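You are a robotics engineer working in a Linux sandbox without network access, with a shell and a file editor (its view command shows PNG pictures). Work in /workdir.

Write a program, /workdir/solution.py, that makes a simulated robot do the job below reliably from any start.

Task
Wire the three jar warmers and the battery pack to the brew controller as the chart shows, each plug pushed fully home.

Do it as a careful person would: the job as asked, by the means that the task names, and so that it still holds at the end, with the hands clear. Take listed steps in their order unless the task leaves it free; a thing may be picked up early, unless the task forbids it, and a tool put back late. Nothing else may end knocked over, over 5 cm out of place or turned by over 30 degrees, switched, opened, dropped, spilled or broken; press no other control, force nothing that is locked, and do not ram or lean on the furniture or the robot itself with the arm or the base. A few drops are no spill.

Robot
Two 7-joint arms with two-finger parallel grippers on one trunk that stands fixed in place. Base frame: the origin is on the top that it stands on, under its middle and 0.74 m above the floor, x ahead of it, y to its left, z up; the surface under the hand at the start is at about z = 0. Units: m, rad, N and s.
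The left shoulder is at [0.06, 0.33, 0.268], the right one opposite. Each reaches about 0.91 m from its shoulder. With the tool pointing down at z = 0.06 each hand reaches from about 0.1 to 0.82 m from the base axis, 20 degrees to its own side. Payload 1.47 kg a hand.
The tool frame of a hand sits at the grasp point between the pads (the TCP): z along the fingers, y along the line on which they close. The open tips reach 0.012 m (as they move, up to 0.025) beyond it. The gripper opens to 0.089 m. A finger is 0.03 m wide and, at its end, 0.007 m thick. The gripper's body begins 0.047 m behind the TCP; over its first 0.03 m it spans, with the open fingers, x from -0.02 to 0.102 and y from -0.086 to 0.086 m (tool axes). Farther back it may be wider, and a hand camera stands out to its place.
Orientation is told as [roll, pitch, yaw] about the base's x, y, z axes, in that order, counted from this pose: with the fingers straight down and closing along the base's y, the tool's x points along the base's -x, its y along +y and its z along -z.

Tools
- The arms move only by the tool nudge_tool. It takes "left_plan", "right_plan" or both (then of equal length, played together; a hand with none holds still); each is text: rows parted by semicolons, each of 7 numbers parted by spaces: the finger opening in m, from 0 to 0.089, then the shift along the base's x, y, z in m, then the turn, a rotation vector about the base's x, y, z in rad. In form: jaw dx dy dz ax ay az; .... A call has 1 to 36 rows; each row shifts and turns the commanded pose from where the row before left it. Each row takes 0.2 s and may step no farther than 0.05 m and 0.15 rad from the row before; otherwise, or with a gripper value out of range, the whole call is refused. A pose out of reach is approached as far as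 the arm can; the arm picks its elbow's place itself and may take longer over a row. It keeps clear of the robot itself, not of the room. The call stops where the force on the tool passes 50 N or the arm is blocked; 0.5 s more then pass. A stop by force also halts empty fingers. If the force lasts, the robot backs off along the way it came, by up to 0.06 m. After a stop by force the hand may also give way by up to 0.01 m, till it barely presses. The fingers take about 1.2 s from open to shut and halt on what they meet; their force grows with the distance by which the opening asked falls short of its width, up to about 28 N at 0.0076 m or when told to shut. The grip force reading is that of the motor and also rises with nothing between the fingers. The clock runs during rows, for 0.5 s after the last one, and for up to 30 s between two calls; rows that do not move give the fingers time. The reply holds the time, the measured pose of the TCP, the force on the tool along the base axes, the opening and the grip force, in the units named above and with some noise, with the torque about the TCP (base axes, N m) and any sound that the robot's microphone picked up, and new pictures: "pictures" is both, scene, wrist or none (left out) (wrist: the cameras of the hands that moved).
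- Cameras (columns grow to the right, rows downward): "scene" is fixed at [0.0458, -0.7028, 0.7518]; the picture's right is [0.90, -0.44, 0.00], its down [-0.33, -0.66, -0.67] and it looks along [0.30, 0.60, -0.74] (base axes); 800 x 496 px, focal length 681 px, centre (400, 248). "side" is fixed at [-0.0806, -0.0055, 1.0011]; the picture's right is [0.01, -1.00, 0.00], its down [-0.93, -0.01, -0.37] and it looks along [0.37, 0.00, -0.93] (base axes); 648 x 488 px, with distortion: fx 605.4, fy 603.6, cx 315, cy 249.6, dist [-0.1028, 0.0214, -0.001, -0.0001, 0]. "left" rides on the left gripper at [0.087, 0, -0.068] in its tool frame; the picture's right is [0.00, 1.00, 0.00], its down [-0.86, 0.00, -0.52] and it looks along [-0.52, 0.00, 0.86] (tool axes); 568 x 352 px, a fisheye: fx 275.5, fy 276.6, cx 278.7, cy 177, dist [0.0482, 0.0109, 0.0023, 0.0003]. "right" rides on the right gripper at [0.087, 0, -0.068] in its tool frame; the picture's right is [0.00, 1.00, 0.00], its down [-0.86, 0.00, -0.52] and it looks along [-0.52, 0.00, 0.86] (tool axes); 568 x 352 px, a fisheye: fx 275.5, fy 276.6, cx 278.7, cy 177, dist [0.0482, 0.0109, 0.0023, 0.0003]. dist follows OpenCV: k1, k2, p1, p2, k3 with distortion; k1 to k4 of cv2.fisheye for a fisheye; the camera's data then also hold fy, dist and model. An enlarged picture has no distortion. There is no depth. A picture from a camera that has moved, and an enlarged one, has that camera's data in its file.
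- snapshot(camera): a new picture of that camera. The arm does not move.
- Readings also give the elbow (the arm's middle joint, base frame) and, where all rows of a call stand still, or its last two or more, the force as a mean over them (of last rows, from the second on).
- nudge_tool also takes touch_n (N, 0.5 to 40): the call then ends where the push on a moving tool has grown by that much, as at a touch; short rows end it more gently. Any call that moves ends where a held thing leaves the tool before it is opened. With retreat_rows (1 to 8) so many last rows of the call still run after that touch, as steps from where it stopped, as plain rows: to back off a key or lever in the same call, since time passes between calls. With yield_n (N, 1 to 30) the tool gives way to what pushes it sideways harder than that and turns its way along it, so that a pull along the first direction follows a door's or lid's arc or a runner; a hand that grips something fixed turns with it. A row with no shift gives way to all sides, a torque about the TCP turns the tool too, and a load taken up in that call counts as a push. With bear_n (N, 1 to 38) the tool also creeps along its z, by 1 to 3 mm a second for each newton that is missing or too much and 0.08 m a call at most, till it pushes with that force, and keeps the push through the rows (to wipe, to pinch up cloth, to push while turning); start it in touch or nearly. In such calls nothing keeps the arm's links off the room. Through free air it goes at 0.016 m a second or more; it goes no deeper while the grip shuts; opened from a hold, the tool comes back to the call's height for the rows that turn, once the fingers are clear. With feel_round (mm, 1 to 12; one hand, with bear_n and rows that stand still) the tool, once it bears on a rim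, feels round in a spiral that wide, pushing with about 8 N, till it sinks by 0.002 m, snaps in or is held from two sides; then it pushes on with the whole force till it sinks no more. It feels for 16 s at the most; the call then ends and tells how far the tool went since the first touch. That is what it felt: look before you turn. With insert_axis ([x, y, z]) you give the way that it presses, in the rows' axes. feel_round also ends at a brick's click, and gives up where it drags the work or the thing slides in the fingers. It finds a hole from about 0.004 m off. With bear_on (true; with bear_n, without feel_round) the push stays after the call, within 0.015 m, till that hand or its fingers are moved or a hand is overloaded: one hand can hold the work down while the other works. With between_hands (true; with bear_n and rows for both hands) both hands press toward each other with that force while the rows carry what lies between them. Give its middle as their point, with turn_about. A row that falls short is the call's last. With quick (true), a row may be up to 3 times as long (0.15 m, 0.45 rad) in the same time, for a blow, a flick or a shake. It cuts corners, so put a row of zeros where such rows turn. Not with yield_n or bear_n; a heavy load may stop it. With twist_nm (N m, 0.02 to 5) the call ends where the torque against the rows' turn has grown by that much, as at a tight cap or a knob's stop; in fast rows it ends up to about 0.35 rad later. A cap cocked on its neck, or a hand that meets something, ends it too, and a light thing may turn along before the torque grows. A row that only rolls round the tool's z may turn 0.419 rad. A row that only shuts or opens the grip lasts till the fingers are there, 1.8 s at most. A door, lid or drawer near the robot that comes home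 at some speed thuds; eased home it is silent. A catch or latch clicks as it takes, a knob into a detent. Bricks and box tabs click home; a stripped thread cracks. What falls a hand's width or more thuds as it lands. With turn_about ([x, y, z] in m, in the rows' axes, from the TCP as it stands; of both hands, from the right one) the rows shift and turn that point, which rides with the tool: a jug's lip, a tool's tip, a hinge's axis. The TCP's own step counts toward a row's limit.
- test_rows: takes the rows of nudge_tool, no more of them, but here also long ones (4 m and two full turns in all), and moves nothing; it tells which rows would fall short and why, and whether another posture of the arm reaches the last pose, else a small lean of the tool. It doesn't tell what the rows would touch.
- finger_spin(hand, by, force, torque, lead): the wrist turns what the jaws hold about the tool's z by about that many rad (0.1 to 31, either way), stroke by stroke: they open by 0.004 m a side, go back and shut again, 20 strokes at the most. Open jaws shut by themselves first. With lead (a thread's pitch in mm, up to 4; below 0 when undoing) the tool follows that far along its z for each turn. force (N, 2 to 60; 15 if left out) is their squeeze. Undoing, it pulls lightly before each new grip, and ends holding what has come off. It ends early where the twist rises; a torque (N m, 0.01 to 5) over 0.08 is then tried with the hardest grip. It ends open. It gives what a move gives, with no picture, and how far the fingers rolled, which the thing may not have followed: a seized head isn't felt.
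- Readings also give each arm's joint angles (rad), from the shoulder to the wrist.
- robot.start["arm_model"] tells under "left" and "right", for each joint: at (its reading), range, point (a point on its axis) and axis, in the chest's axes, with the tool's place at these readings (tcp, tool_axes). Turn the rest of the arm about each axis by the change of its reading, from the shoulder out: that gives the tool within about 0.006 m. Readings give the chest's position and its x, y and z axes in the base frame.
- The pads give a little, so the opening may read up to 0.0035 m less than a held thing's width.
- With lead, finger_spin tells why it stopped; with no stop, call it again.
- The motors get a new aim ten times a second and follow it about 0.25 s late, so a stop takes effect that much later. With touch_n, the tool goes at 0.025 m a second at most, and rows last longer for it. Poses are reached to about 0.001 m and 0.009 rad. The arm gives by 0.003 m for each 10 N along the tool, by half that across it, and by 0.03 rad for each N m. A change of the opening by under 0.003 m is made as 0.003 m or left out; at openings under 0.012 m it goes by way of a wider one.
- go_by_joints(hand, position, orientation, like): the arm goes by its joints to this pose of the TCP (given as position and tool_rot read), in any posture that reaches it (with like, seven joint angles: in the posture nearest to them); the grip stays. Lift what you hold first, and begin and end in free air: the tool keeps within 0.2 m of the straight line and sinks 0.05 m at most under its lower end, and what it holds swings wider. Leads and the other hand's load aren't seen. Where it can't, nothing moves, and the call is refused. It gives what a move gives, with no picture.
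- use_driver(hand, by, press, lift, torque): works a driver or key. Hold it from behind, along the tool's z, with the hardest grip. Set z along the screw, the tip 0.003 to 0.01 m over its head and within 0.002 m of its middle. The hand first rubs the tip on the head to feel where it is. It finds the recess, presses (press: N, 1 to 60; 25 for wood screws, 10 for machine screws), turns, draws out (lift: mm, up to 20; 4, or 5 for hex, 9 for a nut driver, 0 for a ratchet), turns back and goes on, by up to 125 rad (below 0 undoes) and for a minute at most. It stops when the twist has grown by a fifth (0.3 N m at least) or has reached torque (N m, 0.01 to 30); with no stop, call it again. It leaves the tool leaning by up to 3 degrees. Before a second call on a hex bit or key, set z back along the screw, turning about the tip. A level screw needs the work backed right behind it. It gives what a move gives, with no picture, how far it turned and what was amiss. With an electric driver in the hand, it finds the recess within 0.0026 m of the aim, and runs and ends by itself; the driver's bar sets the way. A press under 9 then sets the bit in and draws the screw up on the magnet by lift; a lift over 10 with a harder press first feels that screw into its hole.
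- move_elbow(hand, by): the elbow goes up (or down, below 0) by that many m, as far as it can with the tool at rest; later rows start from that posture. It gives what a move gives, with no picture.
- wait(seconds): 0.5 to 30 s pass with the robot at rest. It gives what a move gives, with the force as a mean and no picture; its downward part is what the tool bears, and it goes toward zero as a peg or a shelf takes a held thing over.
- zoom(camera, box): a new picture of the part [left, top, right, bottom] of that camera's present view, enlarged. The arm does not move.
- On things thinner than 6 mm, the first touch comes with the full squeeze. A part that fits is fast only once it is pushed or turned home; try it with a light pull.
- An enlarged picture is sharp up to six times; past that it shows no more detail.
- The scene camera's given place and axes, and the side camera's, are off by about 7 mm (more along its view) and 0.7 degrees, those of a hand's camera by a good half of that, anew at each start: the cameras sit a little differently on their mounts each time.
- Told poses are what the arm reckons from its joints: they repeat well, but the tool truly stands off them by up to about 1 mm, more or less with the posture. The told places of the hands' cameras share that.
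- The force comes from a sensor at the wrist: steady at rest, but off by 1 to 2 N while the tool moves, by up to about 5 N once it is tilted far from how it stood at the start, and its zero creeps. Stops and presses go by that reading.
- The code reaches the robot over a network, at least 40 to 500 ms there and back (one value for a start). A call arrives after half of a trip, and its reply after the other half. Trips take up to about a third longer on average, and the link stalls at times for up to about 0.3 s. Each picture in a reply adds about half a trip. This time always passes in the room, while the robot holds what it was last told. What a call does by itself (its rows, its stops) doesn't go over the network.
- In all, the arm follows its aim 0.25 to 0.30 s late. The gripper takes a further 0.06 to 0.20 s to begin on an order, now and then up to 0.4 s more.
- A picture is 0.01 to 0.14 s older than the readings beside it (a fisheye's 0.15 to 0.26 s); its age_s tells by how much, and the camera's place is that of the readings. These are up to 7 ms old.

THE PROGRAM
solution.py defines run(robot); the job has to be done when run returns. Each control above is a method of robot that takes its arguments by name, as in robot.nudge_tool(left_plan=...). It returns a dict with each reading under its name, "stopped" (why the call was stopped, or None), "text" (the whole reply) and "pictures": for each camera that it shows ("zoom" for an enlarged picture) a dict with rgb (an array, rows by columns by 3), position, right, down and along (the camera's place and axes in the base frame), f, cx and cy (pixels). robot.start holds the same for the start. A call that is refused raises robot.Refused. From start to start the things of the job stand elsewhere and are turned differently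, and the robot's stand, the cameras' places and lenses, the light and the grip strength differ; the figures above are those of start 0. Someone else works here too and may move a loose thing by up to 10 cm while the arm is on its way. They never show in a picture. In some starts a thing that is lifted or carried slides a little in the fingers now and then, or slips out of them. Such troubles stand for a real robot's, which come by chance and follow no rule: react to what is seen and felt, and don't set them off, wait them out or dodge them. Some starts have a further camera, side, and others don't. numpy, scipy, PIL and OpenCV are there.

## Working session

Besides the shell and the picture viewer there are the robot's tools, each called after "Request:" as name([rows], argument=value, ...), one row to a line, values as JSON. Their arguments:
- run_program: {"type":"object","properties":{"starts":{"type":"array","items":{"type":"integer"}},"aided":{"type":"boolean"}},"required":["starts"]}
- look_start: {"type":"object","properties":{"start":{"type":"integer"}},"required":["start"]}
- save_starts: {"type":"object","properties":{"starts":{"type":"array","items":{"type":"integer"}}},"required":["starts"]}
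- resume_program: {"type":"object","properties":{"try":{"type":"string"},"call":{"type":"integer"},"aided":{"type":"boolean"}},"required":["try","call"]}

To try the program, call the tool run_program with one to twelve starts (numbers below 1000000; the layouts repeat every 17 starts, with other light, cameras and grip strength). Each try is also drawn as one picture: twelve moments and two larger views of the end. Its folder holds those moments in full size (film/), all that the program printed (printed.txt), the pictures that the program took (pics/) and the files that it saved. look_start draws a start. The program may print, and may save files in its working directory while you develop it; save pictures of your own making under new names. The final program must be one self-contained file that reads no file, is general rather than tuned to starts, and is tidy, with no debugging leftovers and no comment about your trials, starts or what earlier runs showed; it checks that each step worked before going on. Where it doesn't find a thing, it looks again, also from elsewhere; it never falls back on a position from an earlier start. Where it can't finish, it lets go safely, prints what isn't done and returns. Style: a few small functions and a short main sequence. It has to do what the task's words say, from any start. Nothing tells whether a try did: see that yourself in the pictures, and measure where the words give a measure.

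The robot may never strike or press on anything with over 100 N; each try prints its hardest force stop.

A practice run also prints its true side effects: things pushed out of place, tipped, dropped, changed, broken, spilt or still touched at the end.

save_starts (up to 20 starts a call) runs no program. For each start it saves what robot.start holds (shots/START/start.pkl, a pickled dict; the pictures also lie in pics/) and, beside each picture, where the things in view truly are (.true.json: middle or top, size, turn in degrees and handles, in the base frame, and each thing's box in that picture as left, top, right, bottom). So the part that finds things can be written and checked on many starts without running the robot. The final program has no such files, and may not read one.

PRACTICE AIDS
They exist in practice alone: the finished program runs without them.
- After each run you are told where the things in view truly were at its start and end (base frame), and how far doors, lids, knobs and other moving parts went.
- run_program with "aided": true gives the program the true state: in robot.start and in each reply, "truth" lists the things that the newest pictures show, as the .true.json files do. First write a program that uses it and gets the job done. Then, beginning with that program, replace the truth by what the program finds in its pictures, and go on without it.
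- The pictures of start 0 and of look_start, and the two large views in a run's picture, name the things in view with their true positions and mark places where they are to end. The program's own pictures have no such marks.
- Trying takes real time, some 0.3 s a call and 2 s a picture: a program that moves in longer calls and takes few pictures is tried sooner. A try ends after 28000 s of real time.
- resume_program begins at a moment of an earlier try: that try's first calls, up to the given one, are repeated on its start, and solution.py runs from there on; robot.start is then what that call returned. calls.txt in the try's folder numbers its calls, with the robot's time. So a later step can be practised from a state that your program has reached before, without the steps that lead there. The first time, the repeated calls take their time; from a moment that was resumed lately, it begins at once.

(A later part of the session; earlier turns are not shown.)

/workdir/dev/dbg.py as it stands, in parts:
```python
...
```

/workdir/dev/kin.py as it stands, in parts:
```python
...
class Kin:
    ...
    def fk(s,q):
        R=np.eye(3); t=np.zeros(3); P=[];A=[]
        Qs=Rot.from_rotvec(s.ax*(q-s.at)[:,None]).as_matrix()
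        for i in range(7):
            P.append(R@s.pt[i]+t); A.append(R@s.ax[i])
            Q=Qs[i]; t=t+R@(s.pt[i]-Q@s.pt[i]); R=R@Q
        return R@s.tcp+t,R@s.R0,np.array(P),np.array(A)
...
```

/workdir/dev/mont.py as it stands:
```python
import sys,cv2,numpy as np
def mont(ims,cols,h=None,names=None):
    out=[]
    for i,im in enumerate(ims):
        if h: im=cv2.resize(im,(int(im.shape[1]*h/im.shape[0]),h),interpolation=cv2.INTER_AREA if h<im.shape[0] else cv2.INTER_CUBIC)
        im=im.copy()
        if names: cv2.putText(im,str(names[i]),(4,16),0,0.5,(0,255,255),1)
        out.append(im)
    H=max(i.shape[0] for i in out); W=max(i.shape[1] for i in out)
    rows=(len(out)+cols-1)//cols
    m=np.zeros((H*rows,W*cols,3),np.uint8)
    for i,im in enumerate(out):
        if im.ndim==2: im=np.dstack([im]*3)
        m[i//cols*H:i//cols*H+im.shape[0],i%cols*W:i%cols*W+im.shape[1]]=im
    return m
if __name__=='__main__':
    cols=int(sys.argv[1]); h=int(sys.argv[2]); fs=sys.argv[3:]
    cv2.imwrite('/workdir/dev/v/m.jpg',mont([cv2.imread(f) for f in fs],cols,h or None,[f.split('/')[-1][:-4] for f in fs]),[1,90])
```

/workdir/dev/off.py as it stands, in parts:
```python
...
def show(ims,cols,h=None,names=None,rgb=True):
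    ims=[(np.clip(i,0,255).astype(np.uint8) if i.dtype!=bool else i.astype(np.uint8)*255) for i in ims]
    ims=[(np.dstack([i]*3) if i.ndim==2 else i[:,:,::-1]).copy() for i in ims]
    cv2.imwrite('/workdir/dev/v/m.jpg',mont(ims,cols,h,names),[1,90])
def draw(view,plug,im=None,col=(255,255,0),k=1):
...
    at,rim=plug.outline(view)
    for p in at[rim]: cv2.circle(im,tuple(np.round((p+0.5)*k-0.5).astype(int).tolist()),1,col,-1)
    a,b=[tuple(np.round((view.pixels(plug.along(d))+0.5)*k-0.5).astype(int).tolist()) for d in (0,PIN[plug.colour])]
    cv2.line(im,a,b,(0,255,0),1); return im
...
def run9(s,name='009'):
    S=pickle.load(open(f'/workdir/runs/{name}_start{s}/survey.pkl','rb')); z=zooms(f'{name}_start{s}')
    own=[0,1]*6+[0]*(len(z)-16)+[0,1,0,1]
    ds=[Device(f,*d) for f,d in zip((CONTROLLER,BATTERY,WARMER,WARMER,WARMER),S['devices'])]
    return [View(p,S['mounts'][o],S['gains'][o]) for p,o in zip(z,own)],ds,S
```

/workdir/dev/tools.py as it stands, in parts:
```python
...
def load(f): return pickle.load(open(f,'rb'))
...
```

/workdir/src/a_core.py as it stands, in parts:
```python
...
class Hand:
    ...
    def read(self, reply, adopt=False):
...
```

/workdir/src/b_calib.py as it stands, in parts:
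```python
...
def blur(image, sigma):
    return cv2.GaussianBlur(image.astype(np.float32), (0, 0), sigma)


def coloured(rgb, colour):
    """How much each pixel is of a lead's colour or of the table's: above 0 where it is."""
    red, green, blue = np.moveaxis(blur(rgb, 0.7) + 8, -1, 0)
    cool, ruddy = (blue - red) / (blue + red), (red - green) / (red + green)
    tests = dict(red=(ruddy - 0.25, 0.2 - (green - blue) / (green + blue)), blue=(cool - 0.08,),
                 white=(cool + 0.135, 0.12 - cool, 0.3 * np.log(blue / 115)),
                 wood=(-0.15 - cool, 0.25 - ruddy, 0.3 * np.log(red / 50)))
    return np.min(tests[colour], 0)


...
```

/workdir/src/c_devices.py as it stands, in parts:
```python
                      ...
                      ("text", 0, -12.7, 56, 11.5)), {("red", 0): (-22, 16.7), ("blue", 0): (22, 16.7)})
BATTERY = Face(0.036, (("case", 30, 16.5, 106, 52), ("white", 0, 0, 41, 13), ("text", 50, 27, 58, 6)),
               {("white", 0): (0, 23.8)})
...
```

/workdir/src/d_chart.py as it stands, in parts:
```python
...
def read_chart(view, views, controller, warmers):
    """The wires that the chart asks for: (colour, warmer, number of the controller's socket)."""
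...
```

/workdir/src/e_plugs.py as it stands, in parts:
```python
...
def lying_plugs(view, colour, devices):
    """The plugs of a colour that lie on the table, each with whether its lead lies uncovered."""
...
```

```bash
cd /workdir; cat src/e_plugs.py src/f_survey.py dev/e6.py dev/dbg.py dev/mk.sh dev/off.py dev/kin.py
```

```text
# ---------------------------------------------------------------- plugs

BODY = dict(red=(0.013, 0.013, 0.028), blue=(0.013, 0.013, 0.028), white=(0.018, 0.009, 0.027))
ROUNDING = 0.0025
ON_TABLE = np.array([0.01, 0.0003, 0.01, 0.01, 0.3, 0.01])
PIN = dict(red=0.009, blue=0.014, white=0.009)
EDGES = np.array([np.roll([a, b, t], k + 1) for k in range(3) for a in (-1, 1) for b in (-1, 1)
                  for t in np.linspace(-0.99, 0.99, 9 if k == 2 else 4)])


@dataclass
class Plug:
    """A plug: the middle of its body's front, and its axes (across, through, toward the tip) as columns."""
    colour: str
    front: np.ndarray
    axes: np.ndarray

    def along(self, distance):
        return self.front + self.axes[:, 2] * distance

    def moved(self, change):
        """Shifted and turned about its middle, in its own axes."""
        axes = self.axes @ turn(change[3:])
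        return Plug(self.colour, self.along(-0.014) + self.axes @ change[:3] + axes[:, 2] * 0.014, axes)

    def outline(self, view):
        """Pixels along the body's edges, and which of them lie on its outline, clear of cable and pin."""
        half = np.array(BODY[self.colour]) / 2
        local = EDGES * (half - ROUNDING) - UP * half[2]
        sight = (view.origin - self.front) @ self.axes - local
        rim = ((sight * EDGES > 0) & (abs(EDGES) == 1)).sum(1) == 1
        aside = abs((local * unit(np.cross(sight, UP))).sum(1))
        rim &= (EDGES[:, 2] > -1) | (aside > 0.0035)
        rim &= (EDGES[:, 2] < 1) | (aside > 0.006) | (self.colour != "white")
        return view.pixels(self.front + local @ self.axes.T), rim


def disc(size):
    return cv2.getStructuringElement(cv2.MORPH_ELLIPSE, (size, size))


def edge_distance(view, colour):
    """For each pixel, how far it lies outside the things of a colour, as an angle."""
    mask = np.uint8(cv2.resize(coloured(view.rgb, colour), None, fx=2, fy=2) > 0)
    outside, inside = (cv2.distanceTransform(m, cv2.DIST_L2, 5) for m in (1 - mask, mask))
    return cv2.resize(outside - inside + mask - 0.5, view.rgb.shape[1::-1], interpolation=cv2.INTER_AREA) / 2 / view.focal[0]


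def fit_plug(views, guess, doubt, rolls=(0,)):
    """The plug pose whose outline fits the views, and the share of the outline that does.

    doubt tells how far the guess may be off along and about each of its axes."""
    fields = [edge_distance(view, guess.colour) * np.linalg.norm(guess.front - view.origin) for view in views]

    def misses(change):
        found = []
        for view, field in zip(views, fields):
            at, rim = guess.moved(change).outline(view)
            found.append(np.where(rim, map_coordinates(field, at.T[::-1], float, order=1, mode="nearest") + ROUNDING, np.nan))
        return np.concatenate(found)

    def residuals(change, scale):
        miss = np.nan_to_num(misses(change)) / scale
        return np.append(np.sign(miss) * np.sqrt(np.log1p(miss ** 2)), change / doubt)

    fits = []
    for roll in rolls:
        change = np.array([0, 0, 0, 0, 0, roll], float)
        for scale in (0.003, 0.0012, 0.0005):
            result = least_squares(residuals, change, x_scale=[0.001] * 3 + [0.06] * 3, args=(scale,), max_nfev=25)
            change = result.x
        fits.append((result.cost, tuple(change)))
    change = np.array(min(fits)[1])
    miss = misses(change)
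    return guess.moved(change), np.mean(abs(miss[np.isfinite(miss)]) < 0.0009)


def lying_plugs(view, colour, devices):
    """The plugs of a colour that lie on the table, each with whether its lead lies uncovered."""
    patch = Patch(np.array([0.33, view.origin[1], 0.007]), 0, 0.72, 0.7, 0.001)
    rgb, seen = view.sample(patch.points), unhidden(view, patch.points)
    for device in devices:
        lifted = patch.points + (view.origin - patch.points) * (device.origin[2] - 0.007) / (view.origin[2] - 0.007)
        seen &= device.outside(lifted, device.face.boxes[0]) > 2
    mask, wood = np.uint8((coloured(rgb, colour) > 0) & seen), coloured(rgb, "wood") > 0
    leads = cv2.connectedComponents(mask)[1]
    count, blobs = cv2.connectedComponents(cv2.morphologyEx(mask, cv2.MORPH_OPEN, disc(9)))
    found = []
    for k in range(1, count):
        blob = np.uint8(blobs == k)
        middle, size, angle = cv2.minAreaRect(cv2.findNonZero(blob))
        around = cv2.dilate(blob, disc(19)) > cv2.dilate(blob, disc(5))
        if not (9 < min(size) < 28 and 21 < max(size) < 55 and wood[around].mean() > 0.45):
            continue
        middle, way = patch.place(middle), heading(-np.radians(angle) - np.pi / 2 * (size[0] > size[1]))
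        lead = leads[blob > 0][0]
        offsets = patch.points[leads == lead] - middle
        cable = offsets[(np.linalg.norm(offsets, axis=1) < 0.05) & (abs(offsets @ np.cross(UP, way)) < 0.012)] @ way
        way *= -np.sign(np.sum(cable[abs(cable) > 0.022]) or 1)
        front = middle * [1, 1, 0] + way * 0.013 + UP * BODY[colour][1] / 2
        plug, fit = fit_plug([view], Plug(colour, front, np.column_stack([np.cross(UP, way), UP, way])), ON_TABLE)
        plug.fit = fit
        if fit > 0.6:
            found.append((plug, lead))
    return [(plug, sum(other == lead for _, other in found) == 2) for plug, lead in found]


# ---------------------------------------------------------------- survey

# Camera place, point looked at and yaw for the left hand; the right hand's are their mirror images.
SURVEY = (((0.44, 0.15, 0.40), (0.28, 0.15, 0), np.pi), ((0.31, 0.17, 0.36), (0.31, 0.0, 0), np.pi / 2),
          ((0.33, 0.12, 0.45), (0.33, 0.16, 0), np.pi / 2), ((0.27, 0.15, 0.27), (0.27, 0.08, 0), np.pi / 2),
          ((0.13, 0.14, 0.37), (0.32, 0.14, 0), 0), ((0.15, 0.14, 0.22), (0.31, 0.14, 0), 0))


def survey(hands, middle):
    """Look at the table from all sides of a line y = middle and calibrate the hand cameras."""
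    views = []
    for eye, target, yaw in SURVEY:
        move([(hand, *camera_over(*np.array([eye, target]) * [1, hand.side, 1] + [0, middle, 0], yaw * hand.side), 0.089)
              for hand in hands])
        views += [hand.look() for hand in hands]
    views = [View(view.picture) for view in views]
    owners = np.arange(len(views)) % 2
    for k, (hand, mount) in enumerate(zip(hands, fit_mounts(views, owners))):
        hand.mount, hand.gain = mount, balance(views[k::2])
    return [View(view.picture, hands[k].mount, hands[k].gain) for view, k in zip(views, owners)]


def study_chart(hands, views, controller, warmers):
    """Read the chart behind the warmers, from other places if need be."""
    hand, middle = hands[0], np.mean([warmer.origin for warmer in warmers], 0)
    hands[1].rest()
    for back, aside in ((0.09, 0), (0.12, -0.07), (0.12, 0.07), (0.16, 0), (0.05, 0)):
        hand.go(*camera_over(middle + [-back, aside, 0.3], middle + [0.24, aside, 0.15], 0))
        try:
            return read_chart(hand.look(), views, controller, warmers)
        except Trouble as trouble:
            print(trouble)
    raise Trouble("the chart could not be read")
def run(robot):
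    hands=[Hand(robot,'left'),Hand(robot,'right')]
    move([(h,np.append(h.position[:2],0.37),None,None) for h in hands])
    for h in hands[::-1]: h.rest()
    views=survey(hands,-0.07)
    controller,battery,*warmers=find_devices(views)
    wires=study_chart(hands,views,controller,warmers)
    hands[0].rest()
    print([(c,round(w.origin[1],3),n) for c,w,n in wires])
    _pk.dump(dict(mounts=[h.mount for h in hands],gains=[h.gain for h in hands],
        devices=[(d.origin,d.facing,d.sockets) for d in (controller,battery,*warmers)]),open('survey.pkl','wb'))
    for x in (0.2,0.42):
        move([(h,*camera_over(np.array([x,0.30*h.side,0.5]),[x,0.36*h.side,0],h.side*np.pi/2),None) for h in hands])
        for h in hands: h.look()
    for h in hands: h.rest()


# ======== development wrapper (not part of the final program)
import pickle as _pk, time as _time
_out=open('log.txt','w',buffering=1)
def print(*a,**k): _out.write(' '.join(str(x) for x in a)+'\n')
class _Log:
    def __init__(s, robot):
        s._r=robot; s.start=robot.start; s.Refused=robot.Refused; s.n=0; s.t=0; s.last=robot.start
    def __getattr__(s, name):
        fn=getattr(s._r,name)
        def call(**kw):
            s.n+=1; t0=_time.time()
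            rep=fn(**kw)
            if 't' in rep: s.t=rep['t']; s.last=rep
            if name in('zoom','snapshot'): print(f'  [{s.n}] {name} {kw.get("camera")}'); 
            elif 'left_position' in rep:
                o={k:v for k,v in kw.items() if not k.endswith('_plan')}
                txt=''
                for h in('left','right'):
                    if h+'_plan' in kw or kw.get('hand')==h:
                        txt+=f" {h[0].upper()} p{rep[h+'_position']} r{rep[h+'_tool_rot']} f{rep[h+'_contact_force']} w{rep[h+'_gripper_width']}/{rep[h+'_finger_force']} q{[round(v,2) for v in rep[h+'_joint angles']]}"
                extra=[l for l in rep['text'].split('\n') if not l.startswith(('t:','left_','right_','chest','left joints','right joints'))]
                print(f'  [{s.n}] t={s.t} {name}{txt} {o or ""} {extra or ""}')
            else: print(f'  [{s.n}] {name}: {rep["text"][:400]}')
            if 'truth' in rep: s.truth=rep['truth']
            return rep
        return call
_run=run
def run(robot):
    np.set_printoptions(precision=4,suppress=True,linewidth=200)
    try: return _run(_Log(robot))
    except Exception:
        import traceback; print(traceback.format_exc()); raise
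#!/bin/bash
# usage: dev/mk.sh main.py [nodebug]
cd /workdir
cat src/[a-y]*.py $1 > solution.py
[ -z "$2" ] && cat dev/dbg.py >> solution.py
python -m py_compile solution.py && wc -l solution.py
import sys,glob,json,os,time,pickle
sys.path.insert(0,'/workdir/dev')
from mont import mont
for f in sorted(glob.glob('/workdir/src/*.py')): exec(compile(open(f).read(),f,'exec'))
np.set_printoptions(precision=4,suppress=True,linewidth=200)
def pic(f):
    f=f.replace('.png','').replace('.json','')
    d=json.load(open(f+'.json')); d={k:(np.array(v) if isinstance(v,list) else v) for k,v in d.items()}
    d['rgb']=cv2.imread(f+'.png')[:,:,::-1].copy(); return d
def zooms(run): return [pic(f) for f in sorted(glob.glob(f'/workdir/runs/{run}*/pics/*_zoom.png'))]
def show(ims,cols,h=None,names=None,rgb=True):
    ims=[(np.clip(i,0,255).astype(np.uint8) if i.dtype!=bool else i.astype(np.uint8)*255) for i in ims]
    ims=[(np.dstack([i]*3) if i.ndim==2 else i[:,:,::-1]).copy() for i in ims]
    cv2.imwrite('/workdir/dev/v/m.jpg',mont(ims,cols,h,names),[1,90])
def draw(view,plug,im=None,col=(255,255,0),k=1):
    im=np.clip(view.rgb,0,255).astype(np.uint8) if im is None else im
    at,rim=plug.outline(view)
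    for p in at[rim]: cv2.circle(im,tuple(np.round((p+0.5)*k-0.5).astype(int).tolist()),1,col,-1)
    a,b=[tuple(np.round((view.pixels(plug.along(d))+0.5)*k-0.5).astype(int).tolist()) for d in (0,PIN[plug.colour])]
    cv2.line(im,a,b,(0,255,0),1); return im
def crop(view,plug,size=0.07,out=280):
    c=view.pixels(plug.along(-0.012)); h=size/2*view.focal[0]/np.linalg.norm(plug.front-view.origin); k=out/2/h
    im=cv2.warpAffine(np.clip(view.rgb,0,255).astype(np.uint8),np.array([[k,0,out/2-k*c[0]],[0,k,out/2-k*c[1]]]),(out,out),flags=cv2.INTER_CUBIC)
    at,rim=plug.outline(view)
    T=lambda p: tuple(np.round((p-c)*k+out/2).astype(int).tolist())
    for p in at[rim]: cv2.circle(im,T(p),1,(255,255,0),-1)
    cv2.line(im,T(view.pixels(plug.front)),T(view.pixels(plug.along(PIN[plug.colour]))),(0,255,0),1)
    return im

def run7(s):
    own=np.array([0,1,0,0,0,0,1,1,0,1,0,1]); M=pickle.load(open('/workdir/dev/mounts7.pkl','rb'))[s]
    z=zooms(f'007_start{s}')
    va=[View(p,M[o]) for p,o in zip(z,own)]
    G=[balance([v for i,v in enumerate(va) if own[i]==h and i not in(4,5)]) for h in (0,1)]
    return [View(p,M[o],G[o]) for p,o in zip(z,own)],G
def run9(s,name='009'):
    S=pickle.load(open(f'/workdir/runs/{name}_start{s}/survey.pkl','rb')); z=zooms(f'{name}_start{s}')
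    own=[0,1]*6+[0]*(len(z)-16)+[0,1,0,1]
    ds=[Device(f,*d) for f,d in zip((CONTROLLER,BATTERY,WARMER,WARMER,WARMER),S['devices'])]
    return [View(p,S['mounts'][o],S['gains'][o]) for p,o in zip(z,own)],ds,S
from tools import *
st=load('/workdir/shots/0/start.pkl')
class Kin:
    def __init__(s,side):
        m=st['arm_model'][side]; s.at=np.array(m['at']); s.lim=np.array(m['range']); s.pt=np.array(m['point'])+[0,0,0.268]
        s.ax=np.array(m['axis']); s.ax/=np.linalg.norm(s.ax,axis=1,keepdims=True)
        s.tcp=np.array(m['tcp'])+[0,0,0.268]; s.R0=Rot.from_matrix(np.array(m['tool_axes']).T).as_matrix()
    def fk(s,q):
        R=np.eye(3); t=np.zeros(3); P=[];A=[]
        Qs=Rot.from_rotvec(s.ax*(q-s.at)[:,None]).as_matrix()
        for i in range(7):
            P.append(R@s.pt[i]+t); A.append(R@s.ax[i])
            Q=Qs[i]; t=t+R@(s.pt[i]-Q@s.pt[i]); R=R@Q
        return R@s.tcp+t,R@s.R0,np.array(P),np.array(A)
    def ik(s,p,R,q,n=60):
        q=q.copy()
        for _ in range(n):
            p1,R1,P,A=s.fk(q)
            e=np.r_[p-p1,0.3*Rot.from_matrix(R@R1.T).as_rotvec()]
            if np.linalg.norm(e)<2e-4: return q,True
            J=np.r_[np.cross(A,p1-P).T,0.3*A.T]
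            dq=J.T@np.linalg.solve(J@J.T+1e-4*np.eye(6),e)
            q=np.clip(q+dq*min(1,0.4/np.abs(dq).max()),s.lim[:,0],s.lim[:,1])
        return q,False
def frame(d,u,a):
    d=np.array(d,float);u=np.array(u,float)
    x=d*np.sin(a)+u*np.cos(a); z=d*np.cos(a)-u*np.sin(a)
    return np.c_[x,np.cross(z,x),z]
def up(az,a=30): return frame([0,0,-1],[np.cos(np.radians(az)),np.sin(np.radians(az)),0],np.radians(a))
```

View /workdir/start0/pics/000_scene.png

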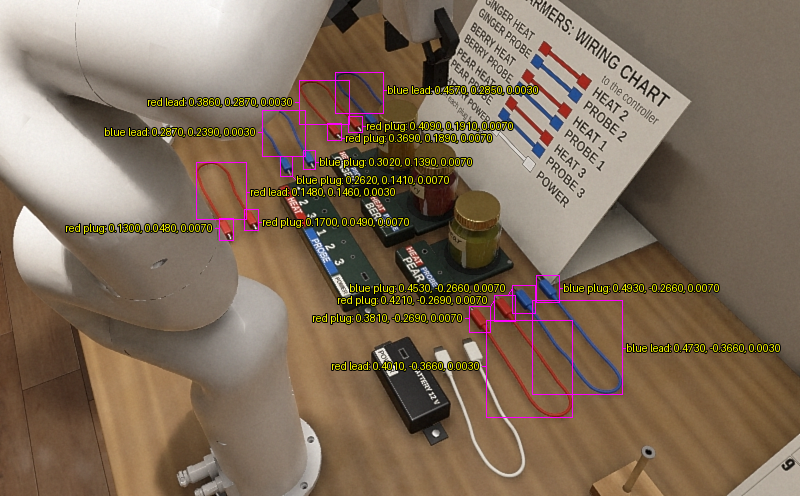

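View /workdir/start0/pics/000_side.png

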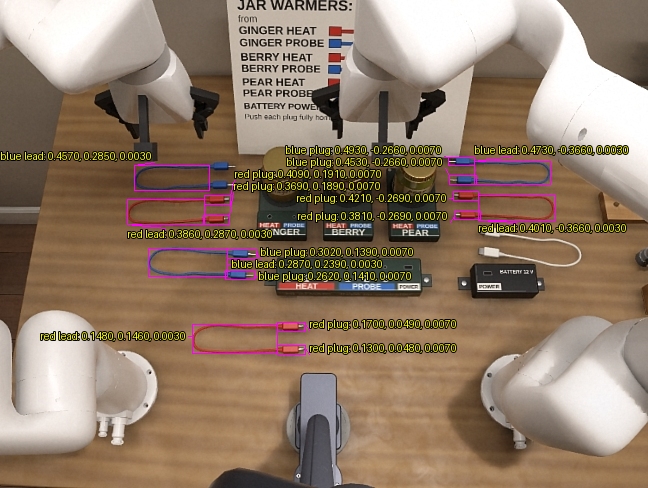

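```bash
cd /workdir; sed -i 's/BATTERY = Face(0.036/BATTERY = Face(0.034/' src/c_devices.py; cat > dev/t2.py <<'EOF'
from off import *
ims=[];names=[]
for s in (23,31,33):
    views,ds,S=run9(s)
    for v in views[-4:]:
        im=np.clip(v.rgb,0,255).astype(np.uint8)
        for c in ('red','blue','white'):
            for p,u in lying_plugs(v,c,ds): draw(v,p,im,(255,255,0) if u else (255,0,255))
        ims.append(im); names.append(str(s))
show(ims,4,440,names)
EOF
cd dev; python t2.py
```

```text
(no output)
```

View /workdir/dev/v/m.jpg

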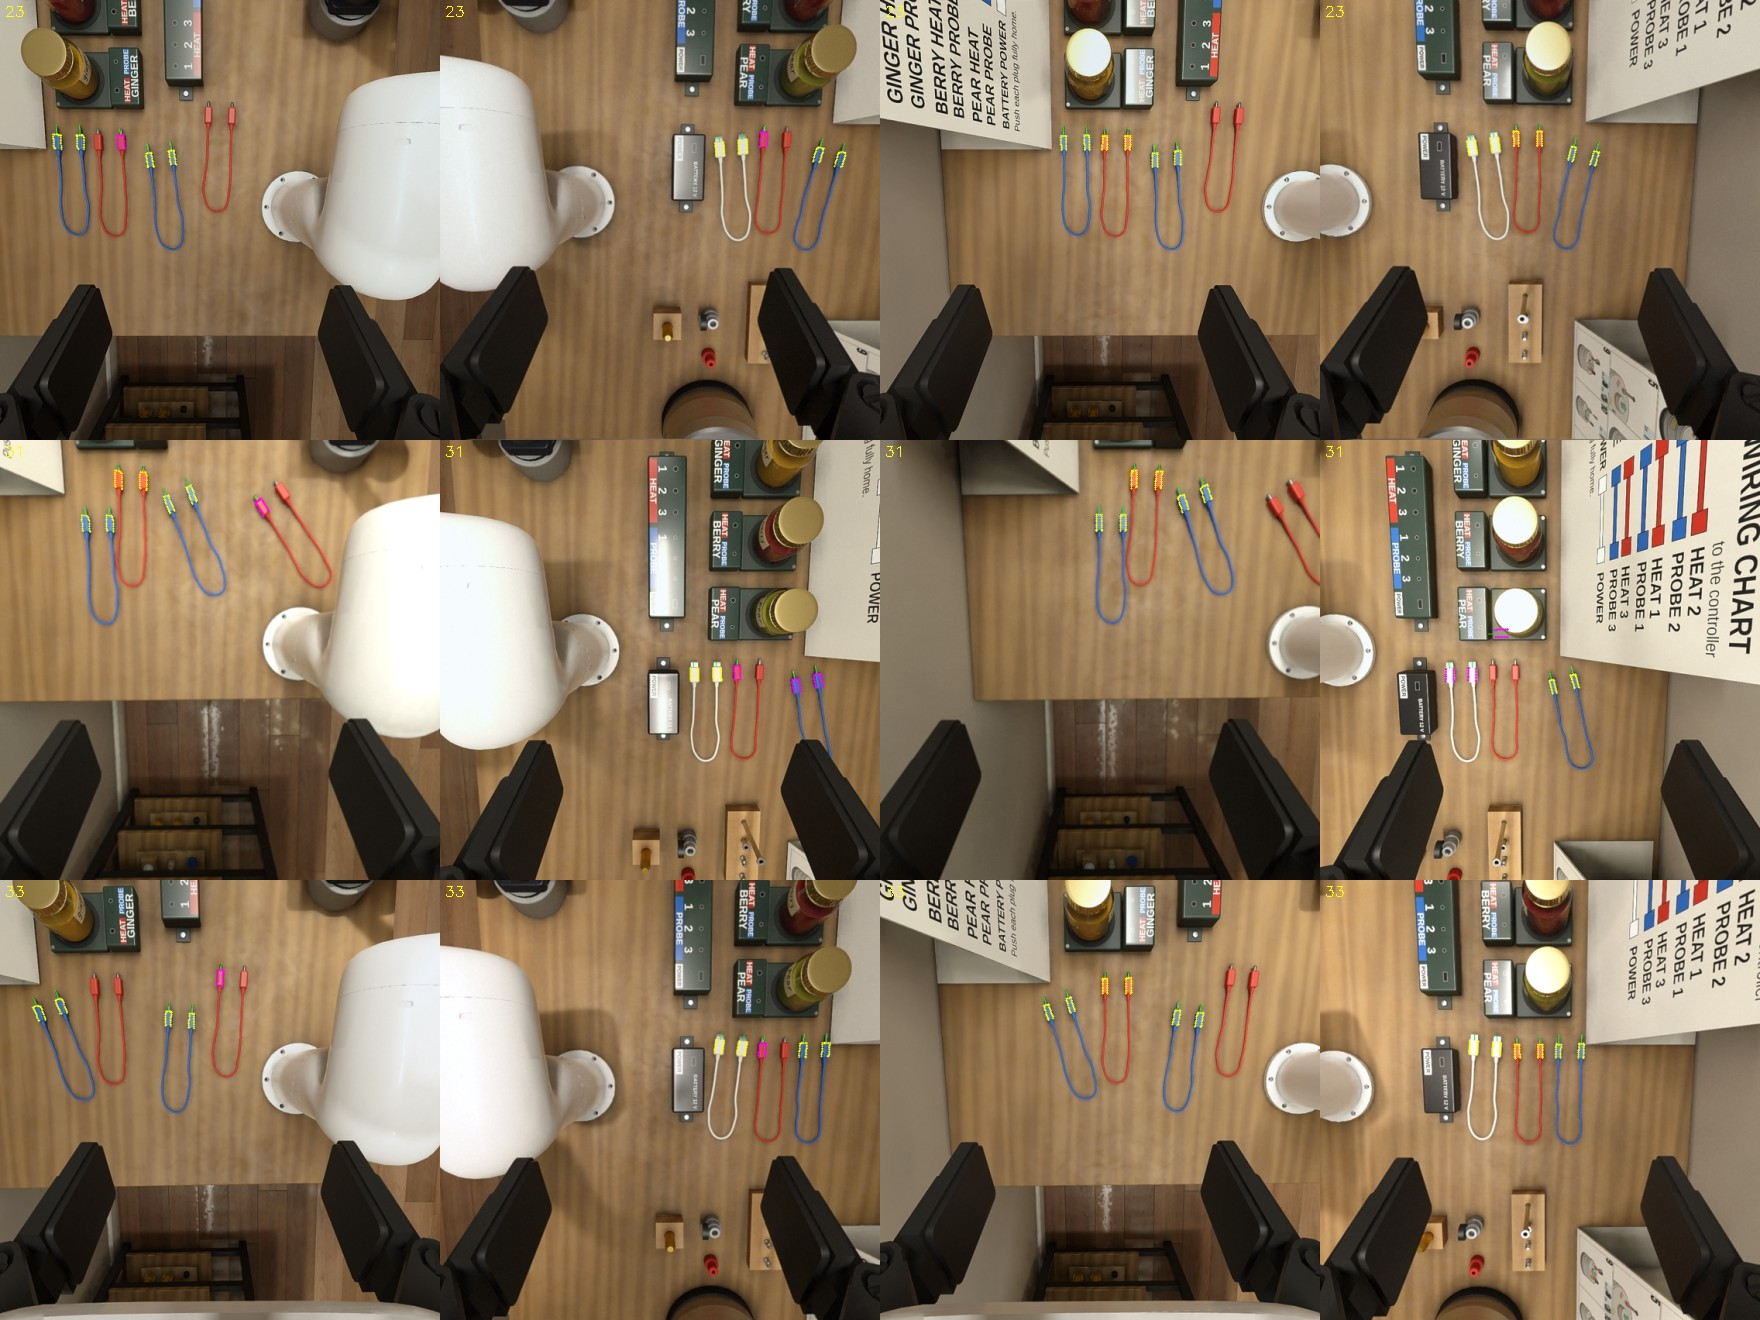

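```bash
cd /workdir; cat > dev/t2.py <<'EOF'
from off import *
ims=[];names=[]
for s,k,pts in ((23,-4,[(207,116),(232,116),(99,141)]),(23,-2,[(1216-880,116),(1239-880,116)]),(31,-1,[(1493-1320,672-440),(1515-1320,672-440)]),(33,-4,[(95,987-880),(120,987-880)]),(31,-2,[(1275-880,505-440)])):
    views,ds,S=run9(s); v=views[k]; K=v.rgb.shape[0]/440
    red, green, blue = np.moveaxis(blur(v.rgb, 0.7) + 8, -1, 0)
    cool, ruddy = (blue - red) / (blue + red), (red - green) / (red + green)
    for x,y in pts:
        x,y=int(x*K),int(y*K); print(s,v.rgb.shape,v.rgb[y,x],ruddy[y,x],cool[y,x],(green-blue)[y,x]/(green+blue)[y,x],'wood',v.rgb[y,x+22],ruddy[y,x+22],(green-blue)[y,x+22]/(green+blue)[y,x+22])
        c=v.rgb[y-30:y+30,x-30:x+30]; m=(coloured(v.rgb,'red')>0)[y-30:y+30,x-30:x+30]
        ims+=[cv2.resize(c,None,fx=3,fy=3,interpolation=0),cv2.resize(m*255.,None,fx=3,fy=3,interpolation=0)]
show(ims,8)
EOF
cd dev; python t2.py
```

```text
23 (568, 568, 3) [211.976  123.6255 113.2535] 0.25470567 -0.2931596 0.041556954 wood [138.3233 109.5771  79.2774] 0.10957045 0.1474317
23 (568, 568, 3) [208.3832 122.6889 112.3097] 0.24734372 -0.2864169 0.0420523 wood [172.4551 142.3566 103.8157] 0.09099888 0.14738554
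23 (568, 568, 3) [191.3174  75.8611  63.2332] 0.3905711 -0.45284522 0.075655125 wood [131.1377 100.2116  71.7272] 0.13506514 0.14753155
23 (568, 568, 3) [225.4491 103.0212  89.659 ] 0.3481081 -0.4031243 0.06399694 wood [130.2395  97.4019  70.7834] 0.15259977 0.14803204
23 (568, 568, 3) [223.6527  96.4654  83.0525] 0.36426625 -0.42173296 0.06789737 wood [185.9281 149.8491 101.9281] 0.10224953 0.17648788
31 (568, 568, 3) [246.852  149.5589 135.5045] 0.2332968 -0.27648443 0.04616547 wood [160.6958 121.8262  86.6831] 0.13640304 0.1523792
31 (568, 568, 3) [245.8839 149.5589 135.5045] 0.23413974 -0.27859303 0.047555324 wood [183.9289 150.5494 109.5993] 0.09545256 0.14729077
33 (568, 568, 3) [197.9922  75.2905  60.7351] 0.41306457 -0.4874219 0.09310214 wood [130.6944 101.6911  70.5311] 0.12083586 0.16226228
33 (568, 568, 3) [216.5235  98.7577  86.2047] 0.37513697 -0.43697912 0.07396737 wood [160.9296 130.0473  92.0823] 0.100179516 0.16243736
31 (568, 568, 3) [240.7115 109.8166  95.0572] 0.3647925 -0.42603302 0.0725095 wood [158.8933 127.7215  90.363 ] 0.103694096 0.16096804
```

View /workdir/dev/v/m.jpg

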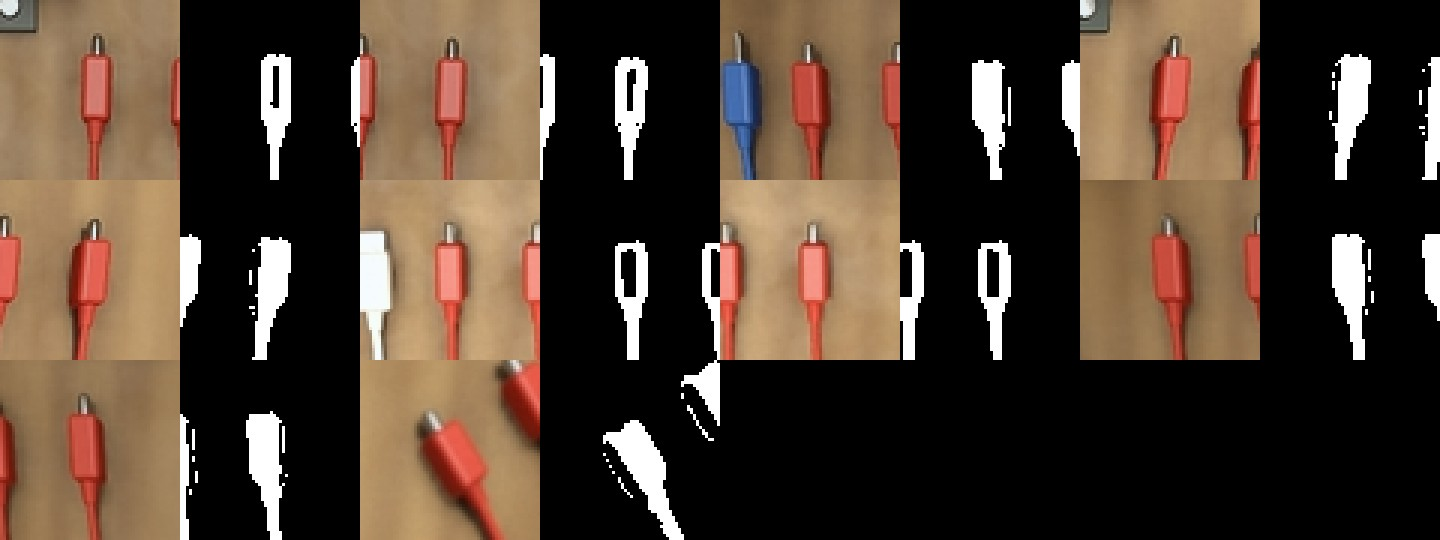

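```bash
cd /workdir; python - <<'EOF'
p='src/b_calib.py'; s=open(p).read()
s=s.replace("red=(ruddy - 0.25, 0.2 - (green - blue) / (green + blue))","red=(ruddy - (green - blue) / (green + blue) - 0.125,)")
open(p,'w').write(s)
EOF
cat > dev/t2.py <<'EOF'
from off import *
ims=[];names=[]
for s in (0,23,26,30,31,32,33):
    views,ds,S=run9(s)
    print(s,[(c,round(w.origin[1],3),n) for c,w,n in read_chart(views[12],views[:12],ds[0],ds[2:])])
    for v in views[-4:]:
        im=np.clip(v.rgb,0,255).astype(np.uint8); o=[]
        for c in ('red','blue','white'):
            L=lying_plugs(v,c,ds); o.append([round(p.fit,2) for p,u in L])
            for p,u in L: draw(v,p,im,(255,255,0) if u else (255,0,255))
        print('  ',[[float(x) for x in y] for y in o])
        ims.append(im); names.append(str(s))
show(ims[4:20],4,400,names[4:20])
EOF
cd dev; python t2.py
```

```text
0 [('red', np.float64(0.065), np.int64(2)), ('red', np.float64(-0.051), np.int64(1)), ('red', np.float64(-0.169), np.int64(3)), ('blue', np.float64(0.065), np.int64(2)), ('blue', np.float64(-0.051), np.int64(1)), ('blue', np.float64(-0.169), np.int64(3))]
   [[0.93, 0.93, 0.97, 0.93], [0.86, 0.86, 0.93, 0.93], []]
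   [[0.86, 0.86], [0.79, 0.86], [1.0, 1.0]]
   [[1.0, 0.94, 0.9], [0.93, 0.88, 0.87, 0.93], []]
   [[0.81, 0.88], [0.9, 0.88], [1.0, 1.0]]
23 [('red', np.float64(0.117), np.int64(2)), ('red', np.float64(0.0), np.int64(1)), ('red', np.float64(-0.118), np.int64(3)), ('blue', np.float64(0.117), np.int64(2)), ('blue', np.float64(0.0), np.int64(1)), ('blue', np.float64(-0.118), np.int64(3))]
   [[0.86, 0.93, 0.94, 0.88], [0.86, 0.86, 0.87, 0.87], []]
   [[0.86, 0.86], [0.86, 0.86], [0.75, 0.93]]
   [[0.97, 1.0, 0.93, 0.9], [0.87, 0.94, 0.87, 0.79], []]
   [[0.91, 0.94], [0.87, 0.88], [1.0, 1.0]]
26 [('red', np.float64(0.068), np.int64(2)), ('red', np.float64(-0.05), np.int64(1)), ('red', np.float64(-0.168), np.int64(3)), ('blue', np.float64(0.068), np.int64(2)), ('blue', np.float64(-0.05), np.int64(1)), ('blue', np.float64(-0.168), np.int64(3))]
   [[0.86, 0.87, 0.88, 0.87], [0.93, 0.93, 0.88, 0.88], []]
   [[0.86, 0.87], [0.69, 0.72], [0.97, 0.93]]
   [[0.94, 0.93, 0.9], [0.88, 0.88, 0.86, 0.83], []]
   [[0.84, 0.87], [0.94, 0.91], [1.0, 1.0]]
30 [('red', np.float64(0.069), np.int64(2)), ('red', np.float64(-0.049), np.int64(1)), ('red', np.float64(-0.168), np.int64(3)), ('blue', np.float64(0.069), np.int64(2)), ('blue', np.float64(-0.049), np.int64(1)), ('blue', np.float64(-0.168), np.int64(3))]
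   [[0.86, 0.86, 1.0, 0.97], [0.62, 0.79, 0.86, 0.93], []]
   [[0.86, 0.86], [0.83, 0.86], [0.74, 0.63]]
   [[1.0, 0.91, 0.93, 0.93], [0.93, 0.93, 0.94, 0.93], []]
   [[0.97, 0.94], [0.83, 0.87], [1.0, 1.0]]
31 [('red', np.float64(-0.032), np.int64(2)), ('red', np.float64(-0.149), np.int64(1)), ('red', np.float64(-0.266), np.int64(3)), ('blue', np.float64(-0.032), np.int64(2)), ('blue', np.float64(-0.149), np.int64(1)), ('blue', np.float64(-0.266), np.int64(3))]
   [[0.9, 0.93, 0.93, 0.86], [0.9, 0.9, 0.88, 0.94], []]
   [[0.86, 0.87], [0.86, 0.79], [0.79, 0.87]]
   [[0.88, 0.93, 0.69], [0.88, 0.75, 0.86, 0.86], []]
   [[0.88, 0.83], [0.84, 0.88], [0.8, 0.93, 0.93]]
32 [('red', np.float64(0.068), np.int64(2)), ('red', np.float64(-0.05), np.int64(1)), ('red', np.float64(-0.168), np.int64(3)), ('blue', np.float64(0.068), np.int64(2)), ('blue', np.float64(-0.05), np.int64(1)), ('blue', np.float64(-0.168), np.int64(3))]
   [[0.76, 0.93, 0.94, 1.0], [0.86, 0.86, 0.87], []]
   [[0.76, 0.93], [0.86, 0.9], [0.61]]
   [[1.0, 1.0, 0.93, 0.9], [0.87, 0.93, 0.87, 0.87], []]
   [[0.94, 0.97], [0.87, 0.87], [1.0, 1.0]]
33 [('red', np.float64(0.067), np.int64(2)), ('red', np.float64(-0.051), np.int64(1)), ('red', np.float64(-0.169), np.int64(3)), ('blue', np.float64(0.067), np.int64(2)), ('blue', np.float64(-0.051), np.int64(1)), ('blue', np.float64(-0.169), np.int64(3))]
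   [[0.9, 0.93, 0.88, 0.88], [0.86, 0.93, 0.87, 0.87], []]
   [[0.86, 0.86], [0.83, 0.83], [0.71, 0.76]]
   [[0.94, 0.97, 0.93, 0.86], [0.93, 0.94, 0.87, 0.86], []]
   [[0.84, 0.94], [0.93, 0.88], [1.0, 1.0]]
```

```bash
cd /workdir
grep -l feel runs/*/calls.txt runs/*/printed.txt 2>/dev/null; grep -h -i -E "feel|click|sank|snap" runs/*/printed.txt | cut -c1-700 | head; cd dev; python - <<'EOF'
from kin import *
np.set_printoptions(precision=3,suppress=True,linewidth=200)
k=Kin('left'); print(k.lim.T); p,R,P,A=k.fk(np.array([0.1,-0.7,0,2.3,0,1.55,-1.45])); print(p); print(P); print(A)
import json,glob
for s in range(17):
    t=json.load(open(glob.glob(f'/workdir/shots/{s}/pics/*scene.true.json')[0]))
    if s==0: print(str(t)[:600])
EOF
```

```text
right t 60.1 p [ 0.3423 -0.1456  0.057 ] f [1.4 2.9 1.2] w 0.0129 28.0 stop stopped in row 5 (right hand): it sank and bears again, or is held from two sides; the commanded pose is now the measured one real 11.0
stopped in row 5 (right hand): it sank and bears again, or is held from two sides; the commanded pose is now the measured one
stopped in row 5 (right hand): it sank and bears again, or is held from two sides; the commanded pose is now the measured one
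    rep=robot.snapshot(camera='left'); tr(rep)
  [2] snapshot left
  [4] snapshot right
  [7] snapshot left
  [9] snapshot right
  [16] snapshot left
[[-3.054 -2.025 -3.054 -0.052 -3.054 -1.658 -3.054]
 [ 3.054  2.059  3.054  3.159  3.054  3.107  3.054]]
[0.329 0.303 0.346]
[[ 0.06   0.33   0.268]
 [ 0.06   0.33   0.268]
 [-0.128  0.349  0.492]
 [-0.088  0.345  0.526]
 [ 0.255  0.31   0.593]
 [ 0.255  0.31   0.593]
 [ 0.33   0.303  0.496]]
[[ 0.     0.    -1.   ]
 [ 0.1    0.995  0.   ]
 [ 0.641 -0.064 -0.765]
 [ 0.1    0.995 -0.   ]
 [-0.995  0.1    0.029]
 [ 0.1    0.995  0.   ]
 [ 0.008 -0.001  1.   ]]
{'time_s': 0.0, 'things': [{'name': 'red lead', 'centre': [0.148, 0.146, 0.003], 'corners': [[0.134, 0.21, 0.002], [0.129, 0.069, 0.007], [0.169, 0.07, 0.007], [0.161, 0.208, 0.002]], 'top_z': 0.007, 'box': [196, 162, 246, 219]}, {'name': 'red plug', 'centre': [0.13, 0.048, 0.007], 'size': [0.013, 0.013, 0.046], 'yaw': -178.0, 'tilt': 90, 'foot_top_z': [0.0, 0.013], 'box': [219, 218, 233, 240]}, {'name': 'red plug', 'centre': [0.17, 0.049, 0.007], 'size': [0.013, 0.013, 0.046], 'yaw': -178.0, 'tilt': 90, 'foot_top_z': [0.0, 0.013], 'box': [244, 209, 258, 230]}, {'name': 'red lead', 'centre': [
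```

```bash
cd /workdir; ls runs/009_start0 runs/009_start0/pics | head -30; tail -n 12 runs/009_start0/log.txt | cut -c1-330; cat runs/009_start0/calls.txt | tail -n 12 | cut -c1-150; cd dev; python - <<'EOF'
from off import *
for s in range(17):
    t=[x for f in glob.glob(f'/workdir/shots/{s}/pics/*.true.json') for x in json.load(open(f))['things'] if 'plug' in x['name']]
    u={tuple(x['centre'][:2]):(x['name'][0],x['yaw']) for x in t}
    print(s,' '.join(f"{v[0]}({k[0]:.2f},{k[1]:.2f})" for k,v in sorted(u.items(),key=lambda kv:(kv[0][1]>-0.1,kv[0][0]))))
EOF
```

```text
runs/009_start0:
calls.txt
film
film.png
pics
printed.txt
solution.py
survey.pkl

runs/009_start0/pics:
000_left.json
000_left.png
000_right.json
000_right.png
000_scene.json
000_scene.png
000_side.json
000_side.png
007_zoom.json
007_zoom.png
008_zoom.json
008_zoom.png
011_zoom.json
011_zoom.png
012_zoom.json
012_zoom.png
014_zoom.json
014_zoom.png
015_zoom.json
015_zoom.png
22 48.7 s go_by_joints
23 51.7 s nudge_tool
24 52.1 s zoom
25 57.0 s go_by_joints
26 59.4 s nudge_tool
27 59.8 s zoom
28 60.6 s zoom
29 63.8 s nudge_tool
30 64.2 s zoom
31 64.9 s zoom
32 66.8 s go_by_joints
33 68.5 s go_by_joints
0 r(0.38,-0.27) r(0.42,-0.27) b(0.45,-0.27) b(0.49,-0.27) r(0.13,0.05) r(0.17,0.05) b(0.26,0.14) b(0.30,0.14) r(0.37,0.19) r(0.41,0.19)
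1 r(0.43,-0.28) r(0.47,-0.29) b(0.51,-0.30) b(0.55,-0.29) r(0.18,0.14) r(0.22,0.11) b(0.26,0.16) b(0.30,0.16) r(0.42,0.17) r(0.46,0.17)
2 r(0.43,-0.33) r(0.47,-0.34) b(0.53,-0.34) b(0.57,-0.34) r(0.16,0.03) r(0.19,0.06) b(0.26,0.08) b(0.30,0.10) r(0.42,0.18) r(0.46,0.17)
3 r(0.33,-0.27) r(0.37,-0.27) b(0.42,-0.31) b(0.46,-0.29) r(0.10,0.07) r(0.14,0.09) b(0.24,0.20) b(0.28,0.20) r(0.32,0.18) r(0.36,0.18)
4 r(0.33,-0.27) r(0.37,-0.27) b(0.41,-0.30) b(0.45,-0.29) r(0.08,0.04) r(0.12,0.03) b(0.20,0.15) b(0.24,0.14) r(0.32,0.17) r(0.36,0.17)
5 r(0.38,-0.28) r(0.42,-0.28) b(0.46,-0.28) b(0.50,-0.28) r(0.14,0.17) r(0.17,0.16) b(0.27,0.15) b(0.31,0.15) r(0.37,0.16) r(0.41,0.16)
6 r(0.38,-0.22) r(0.42,-0.22) b(0.48,-0.24) b(0.52,-0.25) r(0.18,0.17) r(0.22,0.17) b(0.28,0.24) b(0.32,0.25) r(0.37,0.22) r(0.41,0.22)
7 r(0.33,-0.27) r(0.37,-0.27) b(0.43,-0.29) b(0.47,-0.29) r(0.10,0.06) r(0.13,0.03) b(0.18,0.15) b(0.22,0.14) r(0.32,0.16) r(0.36,0.16)
8 r(0.43,-0.27) r(0.47,-0.27) b(0.53,-0.29) b(0.57,-0.29) r(0.23,0.17) r(0.27,0.16) b(0.34,0.18) b(0.38,0.18) r(0.42,0.19) r(0.46,0.18)
9 r(0.33,-0.27) r(0.37,-0.27) b(0.40,-0.27) b(0.44,-0.27) r(0.05,0.08) r(0.09,0.07) b(0.21,0.15) b(0.25,0.16) r(0.32,0.17) r(0.36,0.16)
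10 r(0.38,-0.27) r(0.42,-0.27) b(0.46,-0.29) b(0.50,-0.29) r(0.15,0.08) r(0.19,0.08) b(0.21,0.16) b(0.25,0.15) r(0.37,0.17) r(0.41,0.17)
11 r(0.43,-0.30) r(0.47,-0.30) b(0.52,-0.34) b(0.55,-0.34) r(0.26,0.16) r(0.29,0.15) b(0.35,0.12) b(0.39,0.12) r(0.42,0.12) r(0.46,0.12)
12 r(0.43,-0.28) r(0.47,-0.28) b(0.52,-0.30) b(0.56,-0.29) r(0.24,0.13) r(0.28,0.15) b(0.32,0.16) b(0.36,0.16) r(0.42,0.17) r(0.46,0.17)
13 r(0.43,-0.27) r(0.47,-0.27) b(0.50,-0.28) b(0.54,-0.28) r(0.27,0.15) r(0.31,0.17) b(0.35,0.17) b(0.39,0.17) r(0.42,0.17) r(0.46,0.17)
14 r(0.33,-0.37) r(0.37,-0.37) b(0.44,-0.39) b(0.48,-0.38) r(0.09,0.08) r(0.13,0.10) b(0.24,0.08) b(0.28,0.10) r(0.32,0.06) r(0.36,0.06)
15 r(0.43,-0.27) r(0.47,-0.27) b(0.50,-0.34) b(0.54,-0.33) r(0.19,0.15) r(0.23,0.15) b(0.34,0.19) b(0.38,0.20) r(0.42,0.17) r(0.46,0.17)
16 r(0.38,-0.27) r(0.42,-0.27) b(0.45,-0.27) b(0.49,-0.27) r(0.15,0.16) r(0.20,0.16) b(0.24,0.22) b(0.28,0.22) r(0.37,0.17) r(0.41,0.17)tail: cannot open 'runs/009_start0/log.txt' for reading: No such file or directory
```

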